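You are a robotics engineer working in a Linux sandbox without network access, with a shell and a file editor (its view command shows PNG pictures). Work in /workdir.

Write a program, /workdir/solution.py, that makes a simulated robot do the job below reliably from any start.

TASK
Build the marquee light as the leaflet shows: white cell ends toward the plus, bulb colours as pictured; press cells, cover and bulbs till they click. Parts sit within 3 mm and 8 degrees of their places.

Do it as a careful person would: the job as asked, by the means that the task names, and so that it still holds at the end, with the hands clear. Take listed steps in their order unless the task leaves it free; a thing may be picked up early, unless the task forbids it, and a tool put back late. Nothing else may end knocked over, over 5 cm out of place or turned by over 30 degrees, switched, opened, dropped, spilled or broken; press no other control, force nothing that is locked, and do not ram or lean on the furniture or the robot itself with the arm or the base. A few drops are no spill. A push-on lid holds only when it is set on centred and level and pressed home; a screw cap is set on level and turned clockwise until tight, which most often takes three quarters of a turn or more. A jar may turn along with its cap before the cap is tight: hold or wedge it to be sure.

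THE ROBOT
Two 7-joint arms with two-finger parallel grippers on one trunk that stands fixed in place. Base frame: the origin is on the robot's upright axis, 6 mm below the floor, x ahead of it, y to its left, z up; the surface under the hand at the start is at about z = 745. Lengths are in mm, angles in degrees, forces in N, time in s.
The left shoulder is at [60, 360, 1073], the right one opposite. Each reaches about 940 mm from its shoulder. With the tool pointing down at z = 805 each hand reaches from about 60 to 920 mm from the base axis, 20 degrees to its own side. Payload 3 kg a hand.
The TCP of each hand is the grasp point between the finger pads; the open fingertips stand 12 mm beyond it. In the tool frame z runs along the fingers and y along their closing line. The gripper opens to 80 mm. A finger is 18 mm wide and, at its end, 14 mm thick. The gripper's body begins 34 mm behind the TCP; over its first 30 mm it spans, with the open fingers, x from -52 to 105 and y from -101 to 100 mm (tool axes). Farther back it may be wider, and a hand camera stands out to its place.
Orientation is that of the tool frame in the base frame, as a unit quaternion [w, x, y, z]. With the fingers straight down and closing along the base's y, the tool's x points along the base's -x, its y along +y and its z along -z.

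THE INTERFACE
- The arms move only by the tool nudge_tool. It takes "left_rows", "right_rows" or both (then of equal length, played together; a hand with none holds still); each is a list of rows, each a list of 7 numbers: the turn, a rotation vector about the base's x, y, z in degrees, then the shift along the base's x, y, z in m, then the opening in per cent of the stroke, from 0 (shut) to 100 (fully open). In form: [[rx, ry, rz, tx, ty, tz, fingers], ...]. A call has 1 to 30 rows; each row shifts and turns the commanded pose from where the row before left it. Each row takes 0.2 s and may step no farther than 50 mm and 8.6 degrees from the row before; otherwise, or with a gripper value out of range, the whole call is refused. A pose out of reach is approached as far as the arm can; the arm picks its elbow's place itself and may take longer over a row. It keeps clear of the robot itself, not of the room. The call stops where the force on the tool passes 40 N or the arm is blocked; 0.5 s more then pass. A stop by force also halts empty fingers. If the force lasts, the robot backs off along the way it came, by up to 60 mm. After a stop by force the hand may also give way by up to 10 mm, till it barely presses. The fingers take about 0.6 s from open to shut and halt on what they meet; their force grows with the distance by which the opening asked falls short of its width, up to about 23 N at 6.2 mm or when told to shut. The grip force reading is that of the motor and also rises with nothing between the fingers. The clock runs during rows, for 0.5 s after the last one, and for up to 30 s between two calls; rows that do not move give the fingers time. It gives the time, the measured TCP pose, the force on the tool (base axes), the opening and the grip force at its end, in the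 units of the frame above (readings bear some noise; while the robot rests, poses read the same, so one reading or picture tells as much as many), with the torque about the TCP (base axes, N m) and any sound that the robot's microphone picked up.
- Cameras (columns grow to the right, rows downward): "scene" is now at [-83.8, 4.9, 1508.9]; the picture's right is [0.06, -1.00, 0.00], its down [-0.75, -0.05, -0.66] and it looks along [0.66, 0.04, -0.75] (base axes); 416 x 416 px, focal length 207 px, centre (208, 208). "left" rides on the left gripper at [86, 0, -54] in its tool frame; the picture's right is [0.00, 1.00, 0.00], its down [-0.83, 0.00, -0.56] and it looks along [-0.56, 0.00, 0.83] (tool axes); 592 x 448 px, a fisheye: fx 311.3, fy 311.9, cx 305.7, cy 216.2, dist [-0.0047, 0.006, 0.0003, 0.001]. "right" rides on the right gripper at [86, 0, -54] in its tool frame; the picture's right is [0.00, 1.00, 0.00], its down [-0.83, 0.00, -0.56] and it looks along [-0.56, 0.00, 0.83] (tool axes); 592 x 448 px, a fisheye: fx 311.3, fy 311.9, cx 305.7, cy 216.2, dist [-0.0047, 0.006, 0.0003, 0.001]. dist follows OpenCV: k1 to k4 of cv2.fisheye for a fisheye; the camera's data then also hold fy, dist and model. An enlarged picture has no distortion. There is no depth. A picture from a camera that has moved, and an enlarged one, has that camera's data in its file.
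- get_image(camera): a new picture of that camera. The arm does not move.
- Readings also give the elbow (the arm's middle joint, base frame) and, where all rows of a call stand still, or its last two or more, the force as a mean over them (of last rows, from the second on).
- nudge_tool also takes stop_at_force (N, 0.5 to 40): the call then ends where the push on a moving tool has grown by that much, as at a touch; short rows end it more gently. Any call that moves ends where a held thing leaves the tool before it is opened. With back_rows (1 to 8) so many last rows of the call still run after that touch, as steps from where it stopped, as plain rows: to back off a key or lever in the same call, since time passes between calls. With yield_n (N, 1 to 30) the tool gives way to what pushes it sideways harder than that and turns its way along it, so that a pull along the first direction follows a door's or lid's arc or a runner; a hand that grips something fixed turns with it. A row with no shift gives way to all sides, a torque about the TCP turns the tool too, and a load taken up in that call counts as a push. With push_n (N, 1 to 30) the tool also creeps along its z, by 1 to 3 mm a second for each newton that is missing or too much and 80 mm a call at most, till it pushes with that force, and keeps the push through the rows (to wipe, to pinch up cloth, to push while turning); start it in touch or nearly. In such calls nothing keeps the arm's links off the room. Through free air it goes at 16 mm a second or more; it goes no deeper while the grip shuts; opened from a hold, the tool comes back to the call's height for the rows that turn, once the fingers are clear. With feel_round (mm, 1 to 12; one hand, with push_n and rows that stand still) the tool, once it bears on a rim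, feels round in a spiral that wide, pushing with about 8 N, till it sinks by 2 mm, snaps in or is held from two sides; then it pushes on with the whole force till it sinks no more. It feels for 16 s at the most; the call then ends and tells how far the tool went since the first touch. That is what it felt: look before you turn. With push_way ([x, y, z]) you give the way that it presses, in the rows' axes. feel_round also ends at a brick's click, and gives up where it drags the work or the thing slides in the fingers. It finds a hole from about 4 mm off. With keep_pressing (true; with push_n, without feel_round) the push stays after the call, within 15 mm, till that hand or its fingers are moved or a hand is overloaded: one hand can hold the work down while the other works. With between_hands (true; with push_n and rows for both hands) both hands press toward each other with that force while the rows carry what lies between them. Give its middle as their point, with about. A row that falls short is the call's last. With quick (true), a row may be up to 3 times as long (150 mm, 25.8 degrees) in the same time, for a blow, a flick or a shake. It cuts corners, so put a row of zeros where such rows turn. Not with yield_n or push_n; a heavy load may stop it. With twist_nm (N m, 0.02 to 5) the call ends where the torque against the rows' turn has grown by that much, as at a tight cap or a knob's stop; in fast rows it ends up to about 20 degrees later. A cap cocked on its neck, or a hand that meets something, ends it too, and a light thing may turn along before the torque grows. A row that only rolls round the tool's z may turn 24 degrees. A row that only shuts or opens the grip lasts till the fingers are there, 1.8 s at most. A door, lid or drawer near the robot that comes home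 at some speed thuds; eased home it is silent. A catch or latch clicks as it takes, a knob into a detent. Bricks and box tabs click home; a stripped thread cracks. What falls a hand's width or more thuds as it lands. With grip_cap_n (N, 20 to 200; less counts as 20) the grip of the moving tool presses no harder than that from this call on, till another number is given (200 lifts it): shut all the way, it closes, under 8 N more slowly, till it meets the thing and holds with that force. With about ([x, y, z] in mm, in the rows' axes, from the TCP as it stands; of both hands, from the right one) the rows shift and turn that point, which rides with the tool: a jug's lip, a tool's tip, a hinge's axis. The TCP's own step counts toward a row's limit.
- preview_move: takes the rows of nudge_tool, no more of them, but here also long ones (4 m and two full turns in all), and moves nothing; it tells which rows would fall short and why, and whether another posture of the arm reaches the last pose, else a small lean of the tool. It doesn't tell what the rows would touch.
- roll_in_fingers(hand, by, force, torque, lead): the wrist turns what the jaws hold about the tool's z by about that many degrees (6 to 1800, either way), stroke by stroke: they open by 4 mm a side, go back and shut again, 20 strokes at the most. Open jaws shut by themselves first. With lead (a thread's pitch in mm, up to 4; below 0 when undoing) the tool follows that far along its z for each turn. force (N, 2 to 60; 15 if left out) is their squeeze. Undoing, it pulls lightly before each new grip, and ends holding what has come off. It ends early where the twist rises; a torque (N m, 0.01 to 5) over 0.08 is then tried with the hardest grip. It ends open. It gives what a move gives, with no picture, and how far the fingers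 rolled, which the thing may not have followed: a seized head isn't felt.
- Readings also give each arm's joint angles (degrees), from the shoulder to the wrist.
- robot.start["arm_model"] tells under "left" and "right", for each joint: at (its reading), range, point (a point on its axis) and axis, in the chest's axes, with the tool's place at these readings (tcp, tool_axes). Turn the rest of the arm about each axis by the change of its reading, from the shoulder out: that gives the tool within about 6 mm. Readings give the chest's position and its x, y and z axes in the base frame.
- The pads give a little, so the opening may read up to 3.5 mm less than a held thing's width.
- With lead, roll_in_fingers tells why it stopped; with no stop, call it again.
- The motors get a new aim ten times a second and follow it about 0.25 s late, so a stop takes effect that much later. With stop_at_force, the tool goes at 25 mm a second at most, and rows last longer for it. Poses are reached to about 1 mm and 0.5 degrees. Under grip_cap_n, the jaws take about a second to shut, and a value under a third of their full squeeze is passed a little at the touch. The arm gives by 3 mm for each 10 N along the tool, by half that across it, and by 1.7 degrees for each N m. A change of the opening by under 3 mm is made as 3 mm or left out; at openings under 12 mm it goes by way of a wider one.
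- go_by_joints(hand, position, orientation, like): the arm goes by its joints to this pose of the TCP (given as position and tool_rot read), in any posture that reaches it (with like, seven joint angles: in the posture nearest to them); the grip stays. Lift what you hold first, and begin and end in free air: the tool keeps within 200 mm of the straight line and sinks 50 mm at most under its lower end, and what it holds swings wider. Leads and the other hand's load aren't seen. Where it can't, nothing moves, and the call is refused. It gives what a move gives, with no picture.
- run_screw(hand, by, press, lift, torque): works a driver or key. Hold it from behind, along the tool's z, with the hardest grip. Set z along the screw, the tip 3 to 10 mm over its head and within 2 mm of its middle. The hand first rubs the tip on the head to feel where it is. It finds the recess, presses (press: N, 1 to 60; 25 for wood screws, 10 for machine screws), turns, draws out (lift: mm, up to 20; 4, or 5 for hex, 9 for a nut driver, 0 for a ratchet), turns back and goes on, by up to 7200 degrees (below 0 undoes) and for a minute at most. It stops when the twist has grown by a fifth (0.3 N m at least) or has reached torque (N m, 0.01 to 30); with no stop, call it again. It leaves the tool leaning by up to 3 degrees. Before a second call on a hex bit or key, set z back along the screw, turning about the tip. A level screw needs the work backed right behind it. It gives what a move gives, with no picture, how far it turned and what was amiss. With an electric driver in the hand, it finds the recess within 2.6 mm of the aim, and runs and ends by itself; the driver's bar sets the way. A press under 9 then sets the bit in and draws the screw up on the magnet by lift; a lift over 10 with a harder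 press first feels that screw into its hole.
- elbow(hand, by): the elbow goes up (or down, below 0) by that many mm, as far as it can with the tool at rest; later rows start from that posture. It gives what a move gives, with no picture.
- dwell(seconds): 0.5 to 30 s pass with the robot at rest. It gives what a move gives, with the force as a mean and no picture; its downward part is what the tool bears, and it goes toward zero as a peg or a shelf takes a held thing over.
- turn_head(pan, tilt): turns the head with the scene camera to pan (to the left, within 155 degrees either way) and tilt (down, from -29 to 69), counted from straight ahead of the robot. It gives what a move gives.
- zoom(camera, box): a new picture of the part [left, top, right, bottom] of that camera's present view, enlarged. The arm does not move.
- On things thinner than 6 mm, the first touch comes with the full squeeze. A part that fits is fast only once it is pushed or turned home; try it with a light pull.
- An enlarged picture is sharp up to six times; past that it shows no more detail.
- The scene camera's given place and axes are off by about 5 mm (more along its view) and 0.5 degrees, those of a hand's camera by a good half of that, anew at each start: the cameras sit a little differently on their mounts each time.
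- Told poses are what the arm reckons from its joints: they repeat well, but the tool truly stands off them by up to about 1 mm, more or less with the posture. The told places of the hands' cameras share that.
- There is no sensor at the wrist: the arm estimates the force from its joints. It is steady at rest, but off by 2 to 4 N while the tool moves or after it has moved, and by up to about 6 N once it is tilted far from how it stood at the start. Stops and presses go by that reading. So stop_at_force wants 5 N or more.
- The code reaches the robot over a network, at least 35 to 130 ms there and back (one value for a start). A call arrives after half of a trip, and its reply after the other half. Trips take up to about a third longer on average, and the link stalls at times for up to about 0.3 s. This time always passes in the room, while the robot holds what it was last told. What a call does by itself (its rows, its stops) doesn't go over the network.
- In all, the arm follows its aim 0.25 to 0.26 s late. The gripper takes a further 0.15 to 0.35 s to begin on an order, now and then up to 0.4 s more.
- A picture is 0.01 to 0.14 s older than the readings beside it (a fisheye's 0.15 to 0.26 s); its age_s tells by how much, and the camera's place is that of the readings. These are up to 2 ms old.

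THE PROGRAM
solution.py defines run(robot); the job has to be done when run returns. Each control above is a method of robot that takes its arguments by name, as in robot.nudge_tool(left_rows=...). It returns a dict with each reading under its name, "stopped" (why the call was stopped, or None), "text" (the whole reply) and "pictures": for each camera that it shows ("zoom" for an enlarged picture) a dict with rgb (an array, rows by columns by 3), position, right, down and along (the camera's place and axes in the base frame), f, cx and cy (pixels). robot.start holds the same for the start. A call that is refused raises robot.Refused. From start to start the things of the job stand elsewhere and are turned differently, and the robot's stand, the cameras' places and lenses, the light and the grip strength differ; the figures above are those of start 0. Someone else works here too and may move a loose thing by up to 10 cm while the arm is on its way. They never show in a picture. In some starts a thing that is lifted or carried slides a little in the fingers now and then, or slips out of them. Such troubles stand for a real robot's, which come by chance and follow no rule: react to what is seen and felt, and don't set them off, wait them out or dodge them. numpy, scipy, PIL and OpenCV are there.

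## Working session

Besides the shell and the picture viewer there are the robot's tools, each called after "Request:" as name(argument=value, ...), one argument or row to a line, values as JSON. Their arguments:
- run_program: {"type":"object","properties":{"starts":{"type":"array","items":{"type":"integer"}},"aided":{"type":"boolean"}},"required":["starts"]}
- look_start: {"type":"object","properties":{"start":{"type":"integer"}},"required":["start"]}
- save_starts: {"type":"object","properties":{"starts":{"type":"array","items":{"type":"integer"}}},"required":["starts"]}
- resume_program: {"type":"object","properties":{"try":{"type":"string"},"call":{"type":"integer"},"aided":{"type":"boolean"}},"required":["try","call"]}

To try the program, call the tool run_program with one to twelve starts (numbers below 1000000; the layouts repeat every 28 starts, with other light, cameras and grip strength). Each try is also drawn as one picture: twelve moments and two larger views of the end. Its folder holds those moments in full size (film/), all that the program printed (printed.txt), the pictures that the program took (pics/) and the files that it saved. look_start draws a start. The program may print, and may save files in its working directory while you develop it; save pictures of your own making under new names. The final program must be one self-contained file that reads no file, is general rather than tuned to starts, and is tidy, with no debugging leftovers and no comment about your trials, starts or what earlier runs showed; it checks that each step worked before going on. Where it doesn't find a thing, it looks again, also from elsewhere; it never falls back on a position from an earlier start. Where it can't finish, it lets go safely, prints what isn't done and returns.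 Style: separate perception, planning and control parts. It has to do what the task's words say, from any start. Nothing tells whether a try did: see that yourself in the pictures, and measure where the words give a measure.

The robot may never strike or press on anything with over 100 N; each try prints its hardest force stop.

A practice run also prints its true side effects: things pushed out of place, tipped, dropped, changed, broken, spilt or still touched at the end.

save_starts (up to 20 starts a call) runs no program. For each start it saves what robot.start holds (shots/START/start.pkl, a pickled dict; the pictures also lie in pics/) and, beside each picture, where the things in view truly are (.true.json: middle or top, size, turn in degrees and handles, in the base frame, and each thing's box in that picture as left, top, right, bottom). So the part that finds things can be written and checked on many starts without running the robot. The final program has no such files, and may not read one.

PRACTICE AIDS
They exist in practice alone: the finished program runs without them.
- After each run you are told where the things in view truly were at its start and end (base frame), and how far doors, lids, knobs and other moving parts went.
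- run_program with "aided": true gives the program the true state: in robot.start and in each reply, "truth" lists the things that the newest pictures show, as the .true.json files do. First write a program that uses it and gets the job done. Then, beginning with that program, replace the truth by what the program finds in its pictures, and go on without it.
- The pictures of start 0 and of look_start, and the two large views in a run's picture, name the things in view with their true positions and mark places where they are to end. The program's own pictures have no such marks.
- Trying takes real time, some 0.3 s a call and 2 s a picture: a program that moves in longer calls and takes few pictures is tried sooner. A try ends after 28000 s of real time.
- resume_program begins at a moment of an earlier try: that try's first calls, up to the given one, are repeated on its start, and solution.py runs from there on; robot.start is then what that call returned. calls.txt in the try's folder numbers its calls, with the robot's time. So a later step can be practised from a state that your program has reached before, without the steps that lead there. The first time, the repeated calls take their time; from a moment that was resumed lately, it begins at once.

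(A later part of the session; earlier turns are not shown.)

Request:
run_program(
  starts=[106,107,108,109,110,111,112,113,114,115,116,117],
  aided=false,
)

```text
start 106: the program ran to its end; ended at 1415 s after 883 calls; force stops 0; side effects: none; picture: runs/031_start106/film.png
truly, at the start (base frame, mm): marquee board middle [677.0, -62.0, 754.0], turned 73.0 degrees; gold numeral one middle [928.0, 243.0, 745.0], turned -83.0 degrees; gold numeral five middle [677.0, 229.0, 745.0], turned -28.0 degrees; pink globe bulb middle [415.0, -480.0, 749.0], turned 142.0 degrees; yellow globe bulb middle [737.0, -248.0, 749.0], turned 100.0 degrees; teal globe bulb middle [808.0, -481.0, 749.0], turned 164.0 degrees; pink globe bulb middle [507.0, -97.0, 749.0], turned -17.0 degrees; yellow globe bulb middle [784.0, -395.0, 749.0], turned -63.0 degrees; teal globe bulb middle [811.0, -174.0, 749.0], turned 54.0 degrees; pink globe bulb middle [499.0, -375.0, 749.0], turned 103.0 degrees; yellow globe bulb middle [417.0, -310.0, 749.0], turned -121.0 degrees; teal globe bulb middle [429.0, -246.0, 749.0], turned 178.0 degrees; pink globe bulb middle [802.0, -324.0, 749.0], turned 129.0 degrees; yellow globe bulb middle [739.0, -541.0, 749.0], turned -164.0 degrees; teal globe bulb middle [464.0, -199.0, 749.0], turned 16.0 degrees; light cell middle [831.0, -271.0, 747.0], turned -32.0 degrees
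truly, at the end (base frame, mm): marquee board middle [673.0, -61.0, 754.0], turned 73.0 degrees; gold numeral one middle [628.0, -135.0, 761.0], turned 73.0 degrees; gold numeral five middle [666.0, -8.0, 761.0], turned 73.0 degrees; pink globe bulb middle [594.0, -23.0, 775.0], turned -54.0 degrees; yellow globe bulb middle [611.0, -118.0, 775.0], turned 156.0 degrees; teal globe bulb middle [708.0, -58.0, 775.0], turned 93.0 degrees; pink globe bulb middle [570.0, -105.0, 775.0], turned 159.0 degrees; yellow globe bulb middle [615.0, 48.0, 775.0], turned 162.0 degrees; teal globe bulb middle [653.0, -130.0, 775.0], turned 121.0 degrees; pink globe bulb middle [699.0, 20.0, 775.0], turned 125.0 degrees; yellow globe bulb middle [644.0, -37.0, 775.0], turned 144.0 degrees; teal globe bulb middle [655.0, 9.0, 775.0], turned -142.0 degrees; pink globe bulb middle [694.0, -143.0, 775.0], turned 135.0 degrees; yellow globe bulb middle [728.0, -16.0, 775.0], turned 139.0 degrees; teal globe bulb middle [605.0, 12.0, 775.0], turned 73.0 degrees; light cell middle [750.0, -115.0, 763.0], turned 73.0 degrees
All parts are in their places.

start 107: the program ran to its end; ended at 1479 s after 923 calls; force stops 0; side effects: none; picture: runs/031_start107/film.png
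truly, at the start (base frame, mm): marquee board middle [660.0, 0.0, 749.0], turned -105.0 degrees; gold numeral one middle [656.0, 404.0, 740.0], turned -129.0 degrees; gold numeral five middle [795.0, 224.0, 740.0], turned -27.0 degrees; pink globe bulb middle [825.0, -127.0, 743.0], turned -87.0 degrees; yellow globe bulb middle [471.0, -45.0, 743.0], turned 169.0 degrees; teal globe bulb middle [690.0, -434.0, 743.0], turned -105.0 degrees; pink globe bulb middle [462.0, -350.0, 743.0], turned 176.0 degrees; yellow globe bulb middle [629.0, -481.0, 743.0], turned 66.0 degrees; teal globe bulb middle [769.0, -297.0, 743.0], turned 87.0 degrees; pink globe bulb middle [479.0, 3.0, 743.0], turned -116.0 degrees; yellow globe bulb middle [860.0, -376.0, 743.0], turned -53.0 degrees; teal globe bulb middle [816.0, -233.0, 743.0], turned -164.0 degrees; pink globe bulb middle [650.0, -166.0, 743.0], turned -167.0 degrees; yellow globe bulb middle [704.0, -184.0, 743.0], turned -60.0 degrees; teal globe bulb middle [584.0, -154.0, 743.0], turned -179.0 degrees; light cell middle [408.0, -216.0, 741.0], turned 45.0 degrees
truly, at the end (base frame, mm): marquee board middle [656.0, 0.0, 749.0], turned -105.0 degrees; gold numeral one middle [698.0, 75.0, 756.0], turned -105.0 degrees; gold numeral five middle [664.0, -53.0, 756.0], turned -105.0 degrees; pink globe bulb middle [736.0, -36.0, 770.0], turned 111.0 degrees; yellow globe bulb middle [717.0, -107.0, 770.0], turned -69.0 degrees; teal globe bulb middle [621.0, -4.0, 770.0], turned -94.0 degrees; pink globe bulb middle [632.0, -81.0, 770.0], turned -90.0 degrees; yellow globe bulb middle [602.0, -47.0, 770.0], turned -93.0 degrees; teal globe bulb middle [726.0, -71.0, 770.0], turned -100.0 degrees; pink globe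 bulb middle [632.0, 81.0, 770.0], turned -24.0 degrees; yellow globe bulb middle [685.0, -23.0, 770.0], turned -103.0 degrees; teal globe bulb middle [676.0, -70.0, 770.0], turned 51.0 degrees; pink globe bulb middle [758.0, 47.0, 770.0], turned 166.0 degrees; yellow globe bulb middle [716.0, 59.0, 770.0], turned 130.0 degrees; teal globe bulb middle [674.0, 70.0, 770.0], turned 33.0 degrees; light cell middle [562.0, -5.0, 757.0], turned -105.0 degrees
Trying again: stopped in row 5 (left hand): the held thing left the tool; the commanded pose is now the measured one
All parts are in their places.

start 108: the program ran to its end; ended at 1748 s after 1057 calls; force stops 0; side effects: none; picture: runs/031_start108/film.png
truly, at the start (base frame, mm): marquee board middle [664.0, 139.0, 749.0], turned -86.0 degrees; gold numeral one middle [733.0, 523.0, 740.0], turned -46.0 degrees; gold numeral five middle [532.0, 395.0, 740.0], turned -65.0 degrees; pink globe bulb middle [627.0, -185.0, 744.0], turned 50.0 degrees; yellow globe bulb middle [604.0, -267.0, 744.0], turned 129.0 degrees; teal globe bulb middle [820.0, 15.0, 744.0], turned -131.0 degrees; pink globe bulb middle [723.0, -313.0, 744.0], turned -67.0 degrees; yellow globe bulb middle [603.0, -18.0, 744.0], turned 169.0 degrees; teal globe bulb middle [473.0, -98.0, 744.0], turned -151.0 degrees; pink globe bulb middle [862.0, -231.0, 744.0], turned 94.0 degrees; yellow globe bulb middle [496.0, 99.0, 744.0], turned -20.0 degrees; teal globe bulb middle [612.0, -336.0, 744.0], turned 141.0 degrees; pink globe bulb middle [693.0, -20.0, 744.0], turned -6.0 degrees; light cell middle [600.0, -78.0, 748.0], turned -83.0 degrees; light cell middle [796.0, -310.0, 741.0], turned 79.0 degrees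; cell cover middle [528.0, -260.0, 744.0], turned 78.0 degrees
truly, at the end (base frame, mm): marquee board middle [661.0, 139.0, 749.0], turned -86.0 degrees; gold numeral one middle [677.0, 223.0, 756.0], turned -86.0 degrees; gold numeral five middle [686.0, 92.0, 756.0], turned -86.0 degrees; pink globe bulb middle [664.0, 54.0, 770.0], turned -174.0 degrees; yellow globe bulb middle [625.0, 77.0, 770.0], turned -157.0 degrees; teal globe bulb middle [702.0, 79.0, 770.0], turned -128.0 degrees; pink globe bulb middle [748.0, 131.0, 770.0], turned -107.0 degrees; yellow globe bulb middle [696.0, 126.0, 770.0], turned 165.0 degrees; teal globe bulb middle [629.0, 124.0, 770.0], turned 135.0 degrees; pink globe bulb middle [742.0, 217.0, 770.0], turned 88.0 degrees; yellow globe bulb middle [753.0, 57.0, 770.0], turned -175.0 degrees; teal globe bulb middle [750.0, 94.0, 770.0], turned -119.0 degrees; pink globe bulb middle [612.0, 208.0, 770.0], turned -169.0 degrees; yellow globe bulb middle [699.0, 214.0, 770.0], turned -42.0 degrees; teal globe bulb middle [655.0, 211.0, 770.0], turned -138.0 degrees; light cell middle [573.0, 104.0, 757.0], turned -85.0 degrees
Trying again: stopped in row 10 (left hand): the held thing left the tool; the commanded pose is now the measured one
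All parts are in their places.

start 109: the program ran to its end; ended at 563 s after 322 calls; force stops 0; side effects: mq five is still touched; picture: runs/031_start109/film.png
truly, at the start (base frame, mm): marquee board middle [554.0, -86.0, 747.0], turned -3.0 degrees; gold numeral one middle [704.0, 251.0, 738.0], turned 21.0 degrees; gold numeral five middle [822.0, 45.0, 738.0], turned -7.0 degrees; pink globe bulb middle [781.0, -431.0, 742.0], turned -171.0 degrees; yellow globe bulb middle [503.0, -389.0, 742.0], turned 53.0 degrees; teal globe bulb middle [399.0, -421.0, 742.0], turned -114.0 degrees; pink globe bulb middle [824.0, -207.0, 742.0], turned 65.0 degrees; yellow globe bulb middle [644.0, -587.0, 742.0], turned 89.0 degrees; teal globe bulb middle [453.0, -546.0, 742.0], turned 22.0 degrees; pink globe bulb middle [704.0, -530.0, 742.0], turned 153.0 degrees; yellow globe bulb middle [567.0, -545.0, 742.0], turned -109.0 degrees; teal globe bulb middle [799.0, -292.0, 742.0], turned 153.0 degrees; pink globe bulb middle [790.0, -139.0, 742.0], turned -16.0 degrees; yellow globe bulb middle [543.0, -445.0, 742.0], turned -87.0 degrees; teal globe bulb middle [462.0, -454.0, 742.0], turned -71.0 degrees; light cell middle [430.0, -366.0, 740.0], turned -20.0 degrees
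truly, at the end (base frame, mm): marquee board middle [554.0, -86.0, 747.0], turned -3.0 degrees; gold numeral one middle [704.0, 251.0, 738.0], turned 21.0 degrees; gold numeral five middle [418.0, 557.0, 995.0], turned 82.0 degrees; pink globe bulb middle [781.0, -431.0, 742.0], turned -171.0 degrees; yellow globe bulb middle [503.0, -389.0, 742.0], turned 53.0 degrees; teal globe bulb middle [399.0, -421.0, 742.0], turned -114.0 degrees; pink globe bulb middle [824.0, -207.0, 742.0], turned 65.0 degrees; yellow globe bulb middle [644.0, -587.0, 742.0], turned 89.0 degrees; teal globe bulb middle [453.0, -545.0, 742.0], turned 54.0 degrees; pink globe bulb middle [704.0, -530.0, 742.0], turned 153.0 degrees; yellow globe bulb middle [569.0, -546.0, 742.0], turned -76.0 degrees; teal globe bulb middle [799.0, -292.0, 742.0], turned 153.0 degrees; pink globe bulb middle [790.0, -139.0, 742.0], turned -16.0 degrees; yellow globe bulb middle [544.0, -445.0, 742.0], turned -55.0 degrees; teal globe bulb middle [464.0, -454.0, 742.0], turned -39.0 degrees; light cell middle [520.0, -174.0, 756.0], turned -3.0 degrees
Trying again: the fingers missed the cell
Trying again: the board is no longer where it was
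Stopping: a part is nowhere to be seen
Not done: 1 x numeral five not fitted
Not done: 1 x numeral one not fitted
Not done: 4 x pink bulb not fitted
Not done: 4 x yellow bulb not fitted
Not done: 4 x teal bulb not fitted

start 110: the program ran to its end; ended at 1487 s after 915 calls; force stops 0; side effects: none; picture: runs/031_start110/film.png
truly, at the start (base frame, mm): marquee board middle [632.0, 273.0, 760.0], turned -87.0 degrees; gold numeral one middle [477.0, 468.0, 751.0], turned -92.0 degrees; gold numeral five middle [683.0, 502.0, 751.0], turned -96.0 degrees; pink globe bulb middle [881.0, 41.0, 754.0], turned 160.0 degrees; yellow globe bulb middle [445.0, 288.0, 754.0], turned 17.0 degrees; teal globe bulb middle [772.0, -146.0, 754.0], turned 55.0 degrees; pink globe bulb middle [684.0, -174.0, 754.0], turned -1.0 degrees; yellow globe bulb middle [450.0, 69.0, 754.0], turned 162.0 degrees; teal globe bulb middle [729.0, 65.0, 766.0], turned -90.0 degrees; pink globe bulb middle [452.0, -43.0, 754.0], turned -84.0 degrees; yellow globe bulb middle [560.0, -31.0, 754.0], turned -115.0 degrees; teal globe bulb middle [471.0, 157.0, 754.0], turned 42.0 degrees; pink globe bulb middle [841.0, 89.0, 754.0], turned -21.0 degrees; yellow globe bulb middle [827.0, -30.0, 754.0], turned -93.0 degrees; teal globe bulb middle [805.0, 147.0, 754.0], turned -34.0 degrees; light cell middle [506.0, 93.0, 754.0], turned 98.0 degrees
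truly, at the end (base frame, mm): marquee board middle [629.0, 272.0, 760.0], turned -86.0 degrees; gold numeral one middle [645.0, 357.0, 767.0], turned -87.0 degrees; gold numeral five middle [653.0, 225.0, 767.0], turned -86.0 degrees; pink globe bulb middle [581.0, 342.0, 781.0], turned -4.0 degrees; yellow globe bulb middle [592.0, 211.0, 781.0], turned -72.0 degrees; teal globe bulb middle [597.0, 257.0, 781.0], turned 172.0 degrees; pink globe bulb middle [716.0, 264.0, 781.0], turned 14.0 degrees; yellow globe bulb middle [667.0, 347.0, 781.0], turned -1.0 degrees; teal globe bulb middle [670.0, 213.0, 781.0], turned -45.0 degrees; pink globe bulb middle [632.0, 188.0, 781.0], turned -98.0 degrees; yellow globe bulb middle [720.0, 190.0, 781.0], turned 67.0 degrees; teal globe bulb middle [623.0, 344.0, 781.0], turned -16.0 degrees; pink globe bulb middle [710.0, 350.0, 781.0], turned 98.0 degrees; yellow globe bulb middle [664.0, 260.0, 781.0], turned -9.0 degrees; teal globe bulb middle [718.0, 227.0, 781.0], turned 81.0 degrees; light cell middle [537.0, 296.0, 769.0], turned -87.0 degrees
All parts are in their places.

start 111: the program ran to its end; ended at 1416 s after 925 calls; force stops 0; side effects: none; picture: runs/031_start111/film.png
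truly, at the start (base frame, mm): marquee board middle [552.0, 334.0, 756.0], turned 104.0 degrees; gold numeral one middle [444.0, 793.0, 747.0], turned 91.0 degrees; gold numeral five middle [625.0, 662.0, 747.0], turned -142.0 degrees; pink globe bulb middle [533.0, 41.0, 750.0], turned -150.0 degrees; yellow globe bulb middle [729.0, 358.0, 750.0], turned -66.0 degrees; teal globe bulb middle [823.0, 38.0, 750.0], turned -26.0 degrees; pink globe bulb middle [608.0, 9.0, 750.0], turned -80.0 degrees; yellow globe bulb middle [488.0, -44.0, 750.0], turned -52.0 degrees; teal globe bulb middle [528.0, -20.0, 750.0], turned 133.0 degrees; pink globe bulb middle [406.0, 288.0, 750.0], turned 77.0 degrees; yellow globe bulb middle [709.0, -40.0, 750.0], turned -69.0 degrees; teal globe bulb middle [735.0, 270.0, 750.0], turned 47.0 degrees; pink globe bulb middle [784.0, 300.0, 750.0], turned -54.0 degrees; yellow globe bulb middle [677.0, 441.0, 750.0], turned -148.0 degrees; teal globe bulb middle [757.0, 424.0, 750.0], turned -35.0 degrees; light cell middle [510.0, 156.0, 752.0], turned 24.0 degrees
truly, at the end (base frame, mm): marquee board middle [552.0, 335.0, 756.0], turned 104.0 degrees; gold numeral one middle [551.0, 249.0, 763.0], turned 104.0 degrees; gold numeral five middle [519.0, 377.0, 763.0], turned 104.0 degrees; pink globe bulb middle [465.0, 327.0, 776.0], turned 116.0 degrees; yellow globe bulb middle [447.0, 399.0, 776.0], turned 115.0 degrees; teal globe bulb middle [501.0, 386.0, 776.0], turned 49.0 degrees; pink globe bulb middle [534.0, 418.0, 776.0], turned 2.0 degrees; yellow globe bulb middle [515.0, 341.0, 776.0], turned -140.0 degrees; teal globe bulb middle [580.0, 355.0, 776.0], turned 116.0 degrees; pink globe bulb middle [612.0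, 275.0, 776.0], turned -143.0 degrees; yellow globe bulb middle [577.0, 402.0, 776.0], turned 19.0 degrees; teal globe bulb middle [570.0, 265.0, 776.0], turned 176.0 degrees; pink globe bulb middle [486.0, 244.0, 776.0], turned 146.0 degrees; yellow globe bulb middle [527.0, 254.0, 776.0], turned -10.0 degrees; teal globe bulb middle [456.0, 363.0, 776.0], turned -100.0 degrees; light cell middle [632.0, 384.0, 764.0], turned 104.0 degrees
Trying again: the teal bulb has shifted in the fingers
All parts are in their places.

start 112: the program ran to its end; ended at 1783 s after 1094 calls; force stops 0; side effects: none; picture: runs/031_start112/film.png
truly, at the start (base frame, mm): marquee board middle [729.0, 98.0, 752.0], turned -6.0 degrees; gold numeral one middle [646.0, 433.0, 743.0], turned -164.0 degrees; gold numeral five middle [779.0, 313.0, 743.0], turned -12.0 degrees; pink globe bulb middle [840.0, -155.0, 747.0], turned -166.0 degrees; yellow globe bulb middle [787.0, -144.0, 747.0], turned 126.0 degrees; teal globe bulb middle [641.0, -310.0, 747.0], turned 11.0 degrees; pink globe bulb middle [689.0, -349.0, 747.0], turned -104.0 degrees; yellow globe bulb middle [805.0, -220.0, 747.0], turned -22.0 degrees; teal globe bulb middle [539.0, -322.0, 747.0], turned -71.0 degrees; pink globe bulb middle [563.0, -61.0, 747.0], turned -98.0 degrees; yellow globe bulb middle [814.0, -331.0, 747.0], turned 125.0 degrees; teal globe bulb middle [563.0, 127.0, 747.0], turned -22.0 degrees; pink globe bulb middle [465.0, -314.0, 747.0], turned -64.0 degrees; yellow globe bulb middle [524.0, 76.0, 747.0], turned -81.0 degrees; teal globe bulb middle [540.0, -253.0, 747.0], turned -10.0 degrees; light cell middle [423.0, -13.0, 745.0], turned 70.0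 degrees
truly, at the end (base frame, mm): marquee board middle [711.0, 78.0, 752.0], turned -7.0 degrees; gold numeral one middle [631.0, 109.0, 759.0], turned -7.0 degrees; gold numeral five middle [762.0, 93.0, 759.0], turned -7.0 degrees; pink globe bulb middle [634.0, 43.0, 773.0], turned 17.0 degrees; yellow globe bulb middle [765.0, 30.0, 773.0], turned -145.0 degrees; teal globe bulb middle [777.0, 107.0, 773.0], turned 118.0 degrees; pink globe bulb middle [795.0, 64.0, 773.0], turned -140.0 degrees; yellow globe bulb middle [730.0, 110.0, 773.0], turned 174.0 degrees; teal globe bulb middle [720.0, 43.0, 773.0], turned 147.0 degrees; pink globe bulb middle [650.0, 172.0, 773.0], turned -30.0 degrees; yellow globe bulb middle [809.0, 152.0, 773.0], turned 124.0 degrees; teal globe bulb middle [639.0, 86.0, 773.0], turned -121.0 degrees; pink globe bulb middle [736.0, 161.0, 773.0], turned 86.0 degrees; yellow globe bulb middle [645.0, 130.0, 773.0], turned -140.0 degrees; teal globe bulb middle [772.0, 157.0, 773.0], turned 147.0 degrees; light cell middle [671.0, -8.0, 761.0], turned -7.0 degrees
Trying again: stopped in row 1 (left hand): the held thing left the tool; the commanded pose is now the measured one
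Trying again: the board is no longer where it was
Trying again: stopped in row 2 (right hand): the held thing left the tool; the commanded pose is now the measured one
All parts are in their places.

start 113: the program ran to its end; ended at 1534 s after 909 calls; force stops 0; side effects: none; picture: runs/031_start113/film.png
truly, at the start (base frame, mm): marquee board middle [729.0, 44.0, 747.0], turned 75.0 degrees; gold numeral one middle [853.0, 403.0, 738.0], turned 68.0 degrees; gold numeral five middle [752.0, 267.0, 738.0], turned 87.0 degrees; pink globe bulb middle [870.0, -266.0, 741.0], turned 38.0 degrees; yellow globe bulb middle [460.0, -72.0, 741.0], turned -91.0 degrees; teal globe bulb middle [799.0, -304.0, 741.0], turned -36.0 degrees; pink globe bulb middle [683.0, -179.0, 753.0], turned -104.0 degrees; yellow globe bulb middle [423.0, -197.0, 741.0], turned -138.0 degrees; teal globe bulb middle [868.0, -56.0, 741.0], turned 42.0 degrees; pink globe bulb middle [446.0, -139.0, 741.0], turned -46.0 degrees; yellow globe bulb middle [412.0, -261.0, 741.0], turned -98.0 degrees; teal globe bulb middle [652.0, -393.0, 741.0], turned -100.0 degrees; pink globe bulb middle [703.0, -353.0, 741.0], turned -177.0 degrees; yellow globe bulb middle [826.0, -161.0, 741.0], turned 142.0 degrees; teal globe bulb middle [610.0, -348.0, 741.0], turned -56.0 degrees; light cell middle [544.0, -44.0, 739.0], turned -31.0 degrees
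truly, at the end (base frame, mm): marquee board middle [692.0, 67.0, 747.0], turned 84.0 degrees; gold numeral one middle [662.0, -13.0, 754.0], turned 85.0 degrees; gold numeral five middle [676.0, 119.0, 754.0], turned 84.0 degrees; pink globe bulb middle [702.0, 152.0, 768.0], turned -167.0 degrees; yellow globe bulb middle [615.0, 163.0, 768.0], turned 137.0 degrees; teal globe bulb middle [611.0, 127.0, 768.0], turned -120.0 degrees; pink globe bulb middle [599.0, 4.0, 768.0], turned 11.0 degrees; yellow globe bulb middle [659.0, 86.0, 768.0], turned 84.0 degrees; teal globe bulb middle [686.0, -4.0, 768.0], turned 133.0 degrees; pink globe bulb middle [729.0, -8.0, 768.0], turned 132.0 degrees; yellow globe bulb middle [738.0, 123.0, 768.0], turned -175.0 degrees; teal globe bulb middle [726.0, 77.0, 768.0], turned -162.0 degrees; pink globe bulb middle [607.0, 90.0, 768.0], turned -165.0 degrees; yellow globe bulb middle [642.0, 0.0, 768.0], turned 127.0 degrees; teal globe bulb middle [661.0, 133.0, 768.0], turned -138.0 degrees; light cell middle [784.0, 88.0, 755.0], turned 85.0 degrees
All parts are in their places.

start 114: the program ran to its end; ended at 1441 s after 902 calls; force stops 0; side effects: none; picture: runs/031_start114/film.png
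truly, at the start (base frame, mm): marquee board middle [649.0, 193.0, 752.0], turned 87.0 degrees; gold numeral one middle [641.0, 558.0, 743.0], turned -91.0 degrees; gold numeral five middle [568.0, 418.0, 743.0], turned 81.0 degrees; pink globe bulb middle [693.0, -256.0, 747.0], turned 174.0 degrees; yellow globe bulb middle [800.0, 116.0, 747.0], turned 154.0 degrees; teal globe bulb middle [532.0, -151.0, 747.0], turned 100.0 degrees; pink globe bulb middle [636.0, -234.0, 747.0], turned 37.0 degrees; yellow globe bulb middle [913.0, -99.0, 747.0], turned -3.0 degrees; teal globe bulb middle [410.0, -92.0, 747.0], turned 87.0 degrees; pink globe bulb middle [844.0, -193.0, 747.0], turned 28.0 degrees; yellow globe bulb middle [448.0, 35.0, 747.0], turned -158.0 degrees; teal globe bulb middle [466.0, -172.0, 747.0], turned 11.0 degrees; pink globe bulb middle [783.0, -174.0, 747.0], turned 15.0 degrees; yellow globe bulb middle [787.0, 26.0, 747.0], turned 47.0 degrees; teal globe bulb middle [472.0, 101.0, 747.0], turned -138.0 degrees; light cell middle [827.0, -112.0, 744.0], turned -50.0 degrees
truly, at the end (base frame, mm): marquee board middle [647.0, 191.0, 752.0], turned 87.0 degrees; gold numeral one middle [622.0, 108.0, 759.0], turned 87.0 degrees; gold numeral five middle [629.0, 241.0, 759.0], turned 87.0 degrees; pink globe bulb middle [654.0, 275.0, 773.0], turned -108.0 degrees; yellow globe bulb middle [601.0, 121.0, 773.0], turned 153.0 degrees; teal globe bulb middle [564.0, 246.0, 773.0], turned 100.0 degrees; pink globe bulb middle [688.0, 116.0, 773.0], turned 136.0 degrees; yellow globe bulb middle [691.0, 248.0, 773.0], turned -139.0 degrees; teal globe bulb middle [614.0, 255.0, 773.0], turned -124.0 degrees; pink globe bulb middle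 [562.0, 209.0, 773.0], turned -166.0 degrees; yellow globe bulb middle [614.0, 207.0, 773.0], turned 89.0 degrees; teal globe bulb middle [681.0, 202.0, 773.0], turned 90.0 degrees; pink globe bulb middle [558.0, 123.0, 773.0], turned 165.0 degrees; yellow globe bulb middle [566.0, 283.0, 773.0], turned 87.0 degrees; teal globe bulb middle [645.0, 119.0, 773.0], turned 136.0 degrees; light cell middle [736.0, 157.0, 760.0], turned 87.0 degrees
Trying again: stopped in row 1 (right hand): the held thing left the tool; the commanded pose is now the measured one
All parts are in their places.

start 115: the program ran to its end; ended at 1469 s after 884 calls; force stops 0; side effects: none; picture: runs/031_start115/film.png
truly, at the start (base frame, mm): marquee board middle [597.0, 289.0, 759.0], turned -86.0 degrees; gold numeral one middle [641.0, 756.0, 750.0], turned -121.0 degrees; gold numeral five middle [638.0, 542.0, 750.0], turned 64.0 degrees; pink globe bulb middle [494.0, -24.0, 753.0], turned 172.0 degrees; yellow globe bulb middle [828.0, 24.0, 753.0], turned -3.0 degrees; teal globe bulb middle [711.0, -138.0, 753.0], turned 16.0 degrees; pink globe bulb middle [549.0, -156.0, 753.0], turned 105.0 degrees; yellow globe bulb middle [445.0, -65.0, 753.0], turned -63.0 degrees; teal globe bulb middle [762.0, 130.0, 753.0], turned 18.0 degrees; pink globe bulb middle [422.0, 52.0, 753.0], turned -41.0 degrees; yellow globe bulb middle [770.0, 80.0, 753.0], turned 126.0 degrees; teal globe bulb middle [686.0, -217.0, 753.0], turned -12.0 degrees; pink globe bulb middle [512.0, -89.0, 753.0], turned -43.0 degrees; yellow globe bulb middle [567.0, -66.0, 753.0], turned -54.0 degrees; teal globe bulb middle [770.0, 224.0, 753.0], turned 146.0 degrees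; light cell middle [633.0, -135.0, 751.0], turned -179.0 degrees
truly, at the end (base frame, mm): marquee board middle [597.0, 289.0, 759.0], turned -87.0 degrees; gold numeral one middle [613.0, 373.0, 766.0], turned -87.0 degrees; gold numeral five middle [621.0, 242.0, 766.0], turned -87.0 degrees; pink globe bulb middle [678.0, 366.0, 779.0], turned 17.0 degrees; yellow globe bulb middle [635.0, 364.0, 779.0], turned -7.0 degrees; teal globe bulb middle [637.0, 229.0, 779.0], turned 59.0 degrees; pink globe bulb middle [683.0, 280.0, 779.0], turned 32.0 degrees; yellow globe bulb middle [631.0, 276.0, 779.0], turned -145.0 degrees; teal globe bulb middle [686.0, 243.0, 779.0], turned 81.0 degrees; pink globe bulb middle [599.0, 204.0, 779.0], turned -89.0 degrees; yellow globe bulb middle [560.0, 227.0, 779.0], turned -164.0 degrees; teal globe bulb middle [565.0, 274.0, 779.0], turned 30.0 degrees; pink globe bulb middle [548.0, 358.0, 779.0], turned -122.0 degrees; yellow globe bulb middle [688.0, 207.0, 779.0], turned -38.0 degrees; teal globe bulb middle [591.0, 361.0, 779.0], turned 3.0 degrees; light cell middle [505.0, 313.0, 767.0], turned -86.0 degrees
Trying again: the fingers missed the cell
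All parts are in their places.

start 116: the program ran to its end; ended at 1317 s after 822 calls; force stops 0; side effects: none; picture: runs/031_start116/film.png
truly, at the start (base frame, mm): marquee board middle [568.0, 494.0, 754.0], turned -60.0 degrees; gold numeral one middle [584.0, 868.0, 745.0], turned -145.0 degrees; gold numeral five middle [346.0, 676.0, 745.0], turned -99.0 degrees; pink globe bulb middle [785.0, 420.0, 748.0], turned 146.0 degrees; yellow globe bulb middle [398.0, 454.0, 748.0], turned 79.0 degrees; teal globe bulb middle [499.0, 211.0, 748.0], turned -132.0 degrees; pink globe bulb middle [960.0, 383.0, 748.0], turned -168.0 degrees; yellow globe bulb middle [747.0, 512.0, 748.0], turned 95.0 degrees; teal globe bulb middle [678.0, 610.0, 748.0], turned -159.0 degrees; pink globe bulb middle [658.0, 175.0, 748.0], turned 29.0 degrees; yellow globe bulb middle [860.0, 332.0, 748.0], turned 33.0 degrees; teal globe bulb middle [850.0, 94.0, 748.0], turned -85.0 degrees; pink globe bulb middle [919.0, 222.0, 748.0], turned 44.0 degrees; yellow globe bulb middle [448.0, 384.0, 748.0], turned 83.0 degrees; teal globe bulb middle [656.0, 105.0, 748.0], turned -169.0 degrees; light cell middle [465.0, 265.0, 746.0], turned 122.0 degrees
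truly, at the end (base frame, mm): marquee board middle [567.0, 495.0, 754.0], turned -60.0 degrees; gold numeral one middle [544.0, 578.0, 761.0], turned -60.0 degrees; gold numeral five middle [610.0, 463.0, 761.0], turned -60.0 degrees; pink globe bulb middle [605.0, 601.0, 774.0], turned 24.0 degrees; yellow globe bulb middle [686.0, 462.0, 774.0], turned 3.0 degrees; teal globe bulb middle [667.0, 494.0, 774.0], turned 108.0 degrees; pink globe bulb middle [608.0, 420.0, 774.0], turned -107.0 degrees; yellow globe bulb middle [604.0, 499.0, 774.0], turned 12.0 degrees; teal globe bulb middle [530.0, 557.0, 774.0], turned 24.0 degrees; pink globe bulb middle [493.0, 535.0, 774.0], turned 10.0 degrees; yellow globe bulb middle [562.0, 423.0, 774.0], turned -136.0 degrees; teal globe bulb middle [545.0, 467.0, 774.0], turned 56.0 degrees; pink globe bulb middle [648.0, 526.0, 774.0], turned 48.0 degrees; yellow globe bulb middle [568.0, 579.0, 774.0], turned 11.0 degrees; teal globe bulb middle [630.0, 460.0, 774.0], turned 86.0 degrees; light cell middle [475.0, 475.0, 762.0], turned -60.0 degrees
Trying again: the fingers missed the pink bulb
All parts are in their places.

start 117: the program ran to its end; ended at 1392 s after 887 calls; force stops 0; side effects: none; picture: runs/031_start117/film.png
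truly, at the start (base frame, mm): marquee board middle [559.0, 341.0, 746.0], turned -152.0 degrees; gold numeral one middle [514.0, 713.0, 737.0], turned 165.0 degrees; gold numeral five middle [697.0, 677.0, 737.0], turned -148.0 degrees; pink globe bulb middle [848.0, 204.0, 740.0], turned -16.0 degrees; yellow globe bulb middle [791.0, 405.0, 741.0], turned 171.0 degrees; teal globe bulb middle [494.0, 114.0, 740.0], turned -172.0 degrees; pink globe bulb middle [723.0, 145.0, 753.0], turned -75.0 degrees; yellow globe bulb middle [734.0, -44.0, 740.0], turned 152.0 degrees; teal globe bulb middle [564.0, 48.0, 740.0], turned 113.0 degrees; pink globe bulb middle [789.0, -20.0, 741.0], turned -20.0 degrees; yellow globe bulb middle [613.0, -91.0, 741.0], turned -59.0 degrees; teal globe bulb middle [751.0, 312.0, 741.0], turned -165.0 degrees; pink globe bulb middle [825.0, 273.0, 741.0], turned -38.0 degrees; yellow globe bulb middle [627.0, 67.0, 741.0], turned -11.0 degrees; teal globe bulb middle [828.0, 340.0, 741.0], turned -165.0 degrees; light cell middle [612.0, -12.0, 738.0], turned -116.0 degrees
truly, at the end (base frame, mm): marquee board middle [556.0, 339.0, 746.0], turned -152.0 degrees; gold numeral one middle [639.0, 359.0, 753.0], turned -152.0 degrees; gold numeral five middle [522.0, 297.0, 753.0], turned -152.0 degrees; pink globe bulb middle [584.0, 257.0, 767.0], turned -140.0 degrees; yellow globe bulb middle [640.0, 335.0, 767.0], turned 82.0 degrees; teal globe bulb middle [619.0, 374.0, 767.0], turned 94.0 degrees; pink globe bulb middle [599.0, 412.0, 767.0], turned -173.0 degrees; yellow globe bulb middle [559.0, 302.0, 767.0], turned -106.0 degrees; teal globe bulb middle [529.0, 362.0, 767.0], turned -134.0 degrees; pink globe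 bulb middle [660.0, 297.0, 767.0], turned 77.0 degrees; yellow globe bulb middle [484.0, 347.0, 767.0], turned -134.0 degrees; teal globe bulb middle [552.0, 239.0, 767.0], turned -119.0 degrees; pink globe bulb middle [480.0, 301.0, 767.0], turned -45.0 degrees; yellow globe bulb middle [519.0, 222.0, 767.0], turned -149.0 degrees; teal globe bulb middle [519.0, 277.0, 767.0], turned -2.0 degrees; light cell middle [488.0, 405.0, 754.0], turned -152.0 degrees
All parts are in their places.
```

View /workdir/runs/031_start109/film.png

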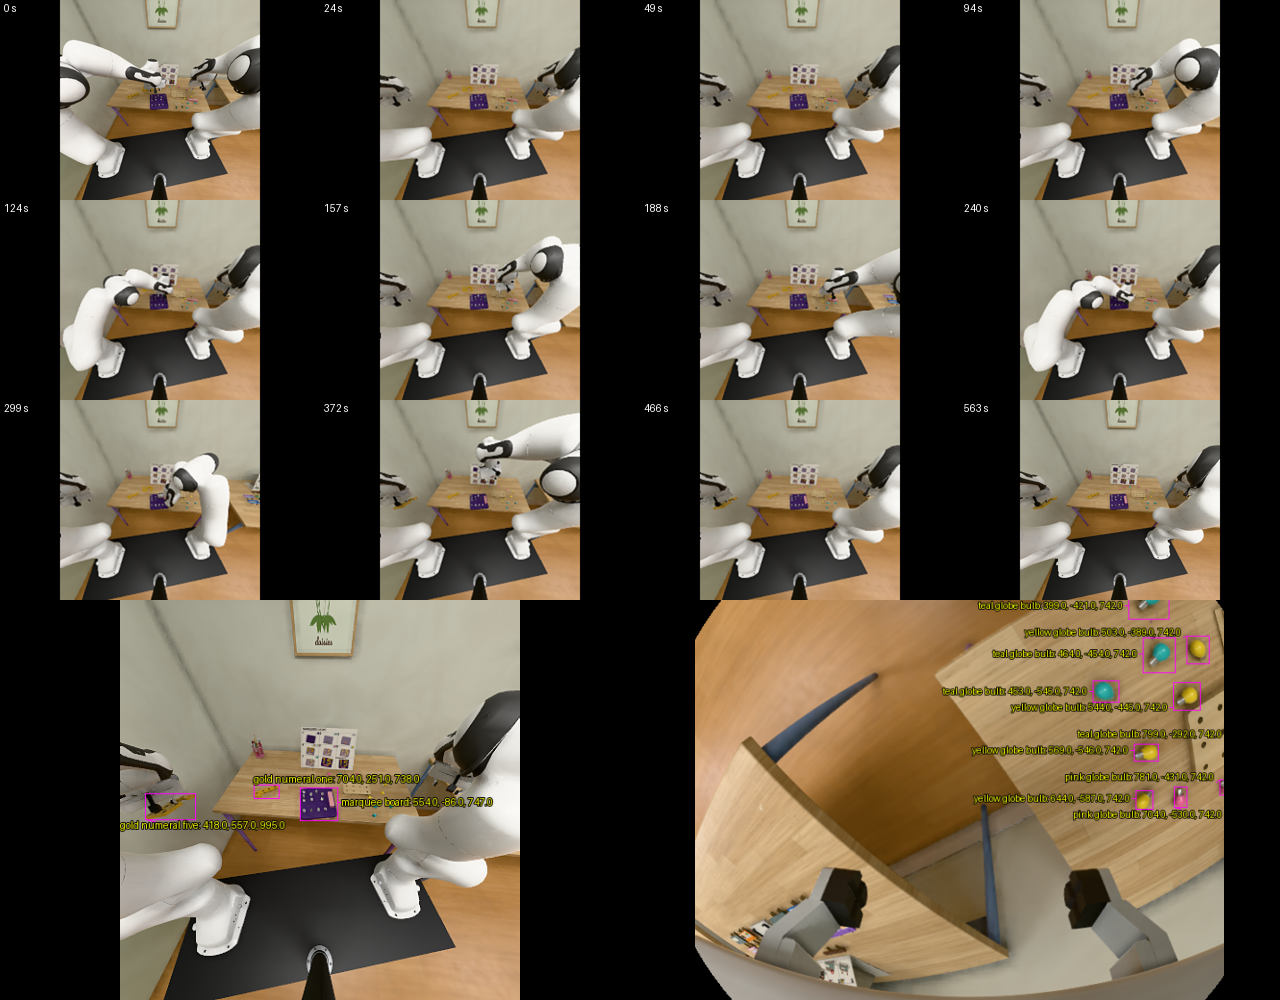

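```bash
cd /workdir && cat runs/031_start109/printed.txt; ls runs/031_start109 runs/031_start109/film; ls runs/031_start109/pics | wc -l; sed -n 150,322p runs/031_start109/calls.txt | cut -c1-170
```

```text
Trying again: the fingers missed the cell
Trying again: the board is no longer where it was
Stopping: a part is nowhere to be seen
Not done: 1 x numeral five not fitted
Not done: 1 x numeral one not fitted
Not done: 4 x pink bulb not fitted
Not done: 4 x yellow bulb not fitted
Not done: 4 x teal bulb not fitted
runs/031_start109:
calls.txt
film
film.png
pics
printed.txt
solution.py

runs/031_start109/film:
00_0s.png
01_24s.png
02_49s.png
03_94s.png
04_124s.png
05_157s.png
06_188s.png
07_240s.png
08_299s.png
09_372s.png
10_466s.png
11_563s.png
184
150 258.7 s go_by_joints
151 260.1 s nudge_tool
152 260.1 s zoom
153 263.2 s nudge_tool
154 266.2 s go_by_joints
155 267.6 s nudge_tool
156 267.6 s zoom
157 269.0 s nudge_tool
158 272.0 s nudge_tool
159 273.8 s nudge_tool
160 275.4 s nudge_tool
161 280.0 s nudge_tool
162 283.3 s go_by_joints
163 284.3 s nudge_tool
164 284.3 s zoom
165 285.9 s nudge_tool
166 285.9 s zoom
167 286.0 s zoom
168 287.6 s nudge_tool
169 288.3 s nudge_tool
170 289.5 s nudge_tool
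171 290.4 s nudge_tool
172 291.4 s nudge_tool
173 292.3 s nudge_tool
174 293.0 s nudge_tool
175 294.0 s nudge_tool
176 294.7 s nudge_tool
177 295.5 s nudge_tool
178 296.2 s nudge_tool
179 298.0 s nudge_tool
180 299.3 s nudge_tool
181 301.5 s nudge_tool
182 302.8 s go_by_joints
183 304.1 s nudge_tool
184 304.2 s zoom
185 307.4 s nudge_tool
186 308.7 s nudge_tool
187 308.8 s zoom
188 316.2 s nudge_tool
189 317.9 s go_by_joints
190 318.8 s nudge_tool
191 323.7 s nudge_tool
192 325.4 s go_by_joints
193 326.9 s nudge_tool
194 326.9 s zoom
195 328.4 s nudge_tool
196 331.3 s nudge_tool
197 333.2 s nudge_tool
198 334.7 s nudge_tool
199 338.3 s nudge_tool
200 339.6 s go_by_joints
201 340.5 s nudge_tool
202 340.5 s zoom
203 342.1 s nudge_tool
204 342.1 s zoom
205 344.5 s nudge_tool
206 345.9 s nudge_tool
207 345.9 s zoom
208 348.8 s nudge_tool
209 350.3 s go_by_joints
210 351.2 s nudge_tool
211 351.2 s zoom
212 355.8 s nudge_tool
213 355.8 s zoom
214 357.8 s nudge_tool
215 357.8 s zoom
216 360.6 s nudge_tool
217 360.6 s zoom
218 362.9 s nudge_tool
219 363.0 s zoom
220 366.5 s nudge_tool
221 367.9 s go_by_joints
222 369.1 s nudge_tool
223 372.4 s nudge_tool
224 372.4 s zoom
225 374.4 s nudge_tool
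226 374.5 s zoom
227 376.8 s nudge_tool
228 376.9 s zoom
229 379.0 s nudge_tool
230 379.1 s zoom
231 389.4 s nudge_tool
232 390.5 s go_by_joints
233 391.9 s nudge_tool
234 391.9 s zoom
235 397.3 s nudge_tool
236 399.2 s go_by_joints
237 400.1 s nudge_tool
238 401.4 s nudge_tool
239 401.5 s zoom
240 403.4 s nudge_tool
241 403.5 s zoom
242 405.8 s nudge_tool
243 405.9 s zoom
244 408.0 s nudge_tool
245 408.0 s zoom
246 410.8 s nudge_tool
247 412.4 s go_by_joints
248 413.3 s nudge_tool
249 417.5 s nudge_tool
250 417.5 s zoom
251 419.7 s nudge_tool
252 419.7 s zoom
253 422.5 s nudge_tool
254 422.5 s zoom
255 424.7 s nudge_tool
256 424.7 s zoom
257 439.9 s nudge_tool
258 441.6 s go_by_joints
259 442.7 s nudge_tool
260 442.8 s zoom
261 446.1 s nudge_tool
262 447.6 s go_by_joints
263 448.5 s nudge_tool
264 448.6 s zoom
265 453.4 s nudge_tool
266 453.5 s zoom
267 455.8 s nudge_tool
268 455.9 s zoom
269 458.8 s nudge_tool
270 458.9 s zoom
271 461.4 s nudge_tool
272 461.4 s zoom
273 464.6 s nudge_tool
274 466.1 s go_by_joints
275 467.0 s nudge_tool
276 470.3 s nudge_tool
277 470.4 s zoom
278 472.5 s nudge_tool
279 472.5 s zoom
280 475.0 s nudge_tool
281 475.1 s zoom
282 477.0 s nudge_tool
283 477.1 s zoom
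284 490.7 s nudge_tool
285 490.7 s zoom
286 492.9 s nudge_tool
287 492.9 s zoom
288 494.9 s nudge_tool
289 495.0 s zoom
290 498.1 s nudge_tool
291 498.1 s zoom
292 500.9 s nudge_tool
293 501.0 s zoom
294 503.1 s nudge_tool
295 504.2 s go_by_joints
296 505.2 s nudge_tool
297 510.1 s nudge_tool
298 510.2 s zoom
299 513.6 s nudge_tool
300 513.7 s zoom
301 515.8 s nudge_tool
302 515.8 s zoom
303 528.5 s nudge_tool
304 528.5 s zoom
305 530.2 s nudge_tool
306 530.3 s zoom
307 533.2 s nudge_tool
308 533.3 s zoom
309 535.1 s nudge_tool
310 535.1 s zoom
311 538.9 s nudge_tool
312 539.9 s nudge_tool
313 543.2 s nudge_tool
314 543.2 s zoom
315 545.1 s nudge_tool
316 545.2 s zoom
317 547.5 s nudge_tool
318 547.6 s zoom
319 549.5 s nudge_tool
320 549.6 s zoom
321 561.7 s nudge_tool
322 562.7 s nudge_tool
```

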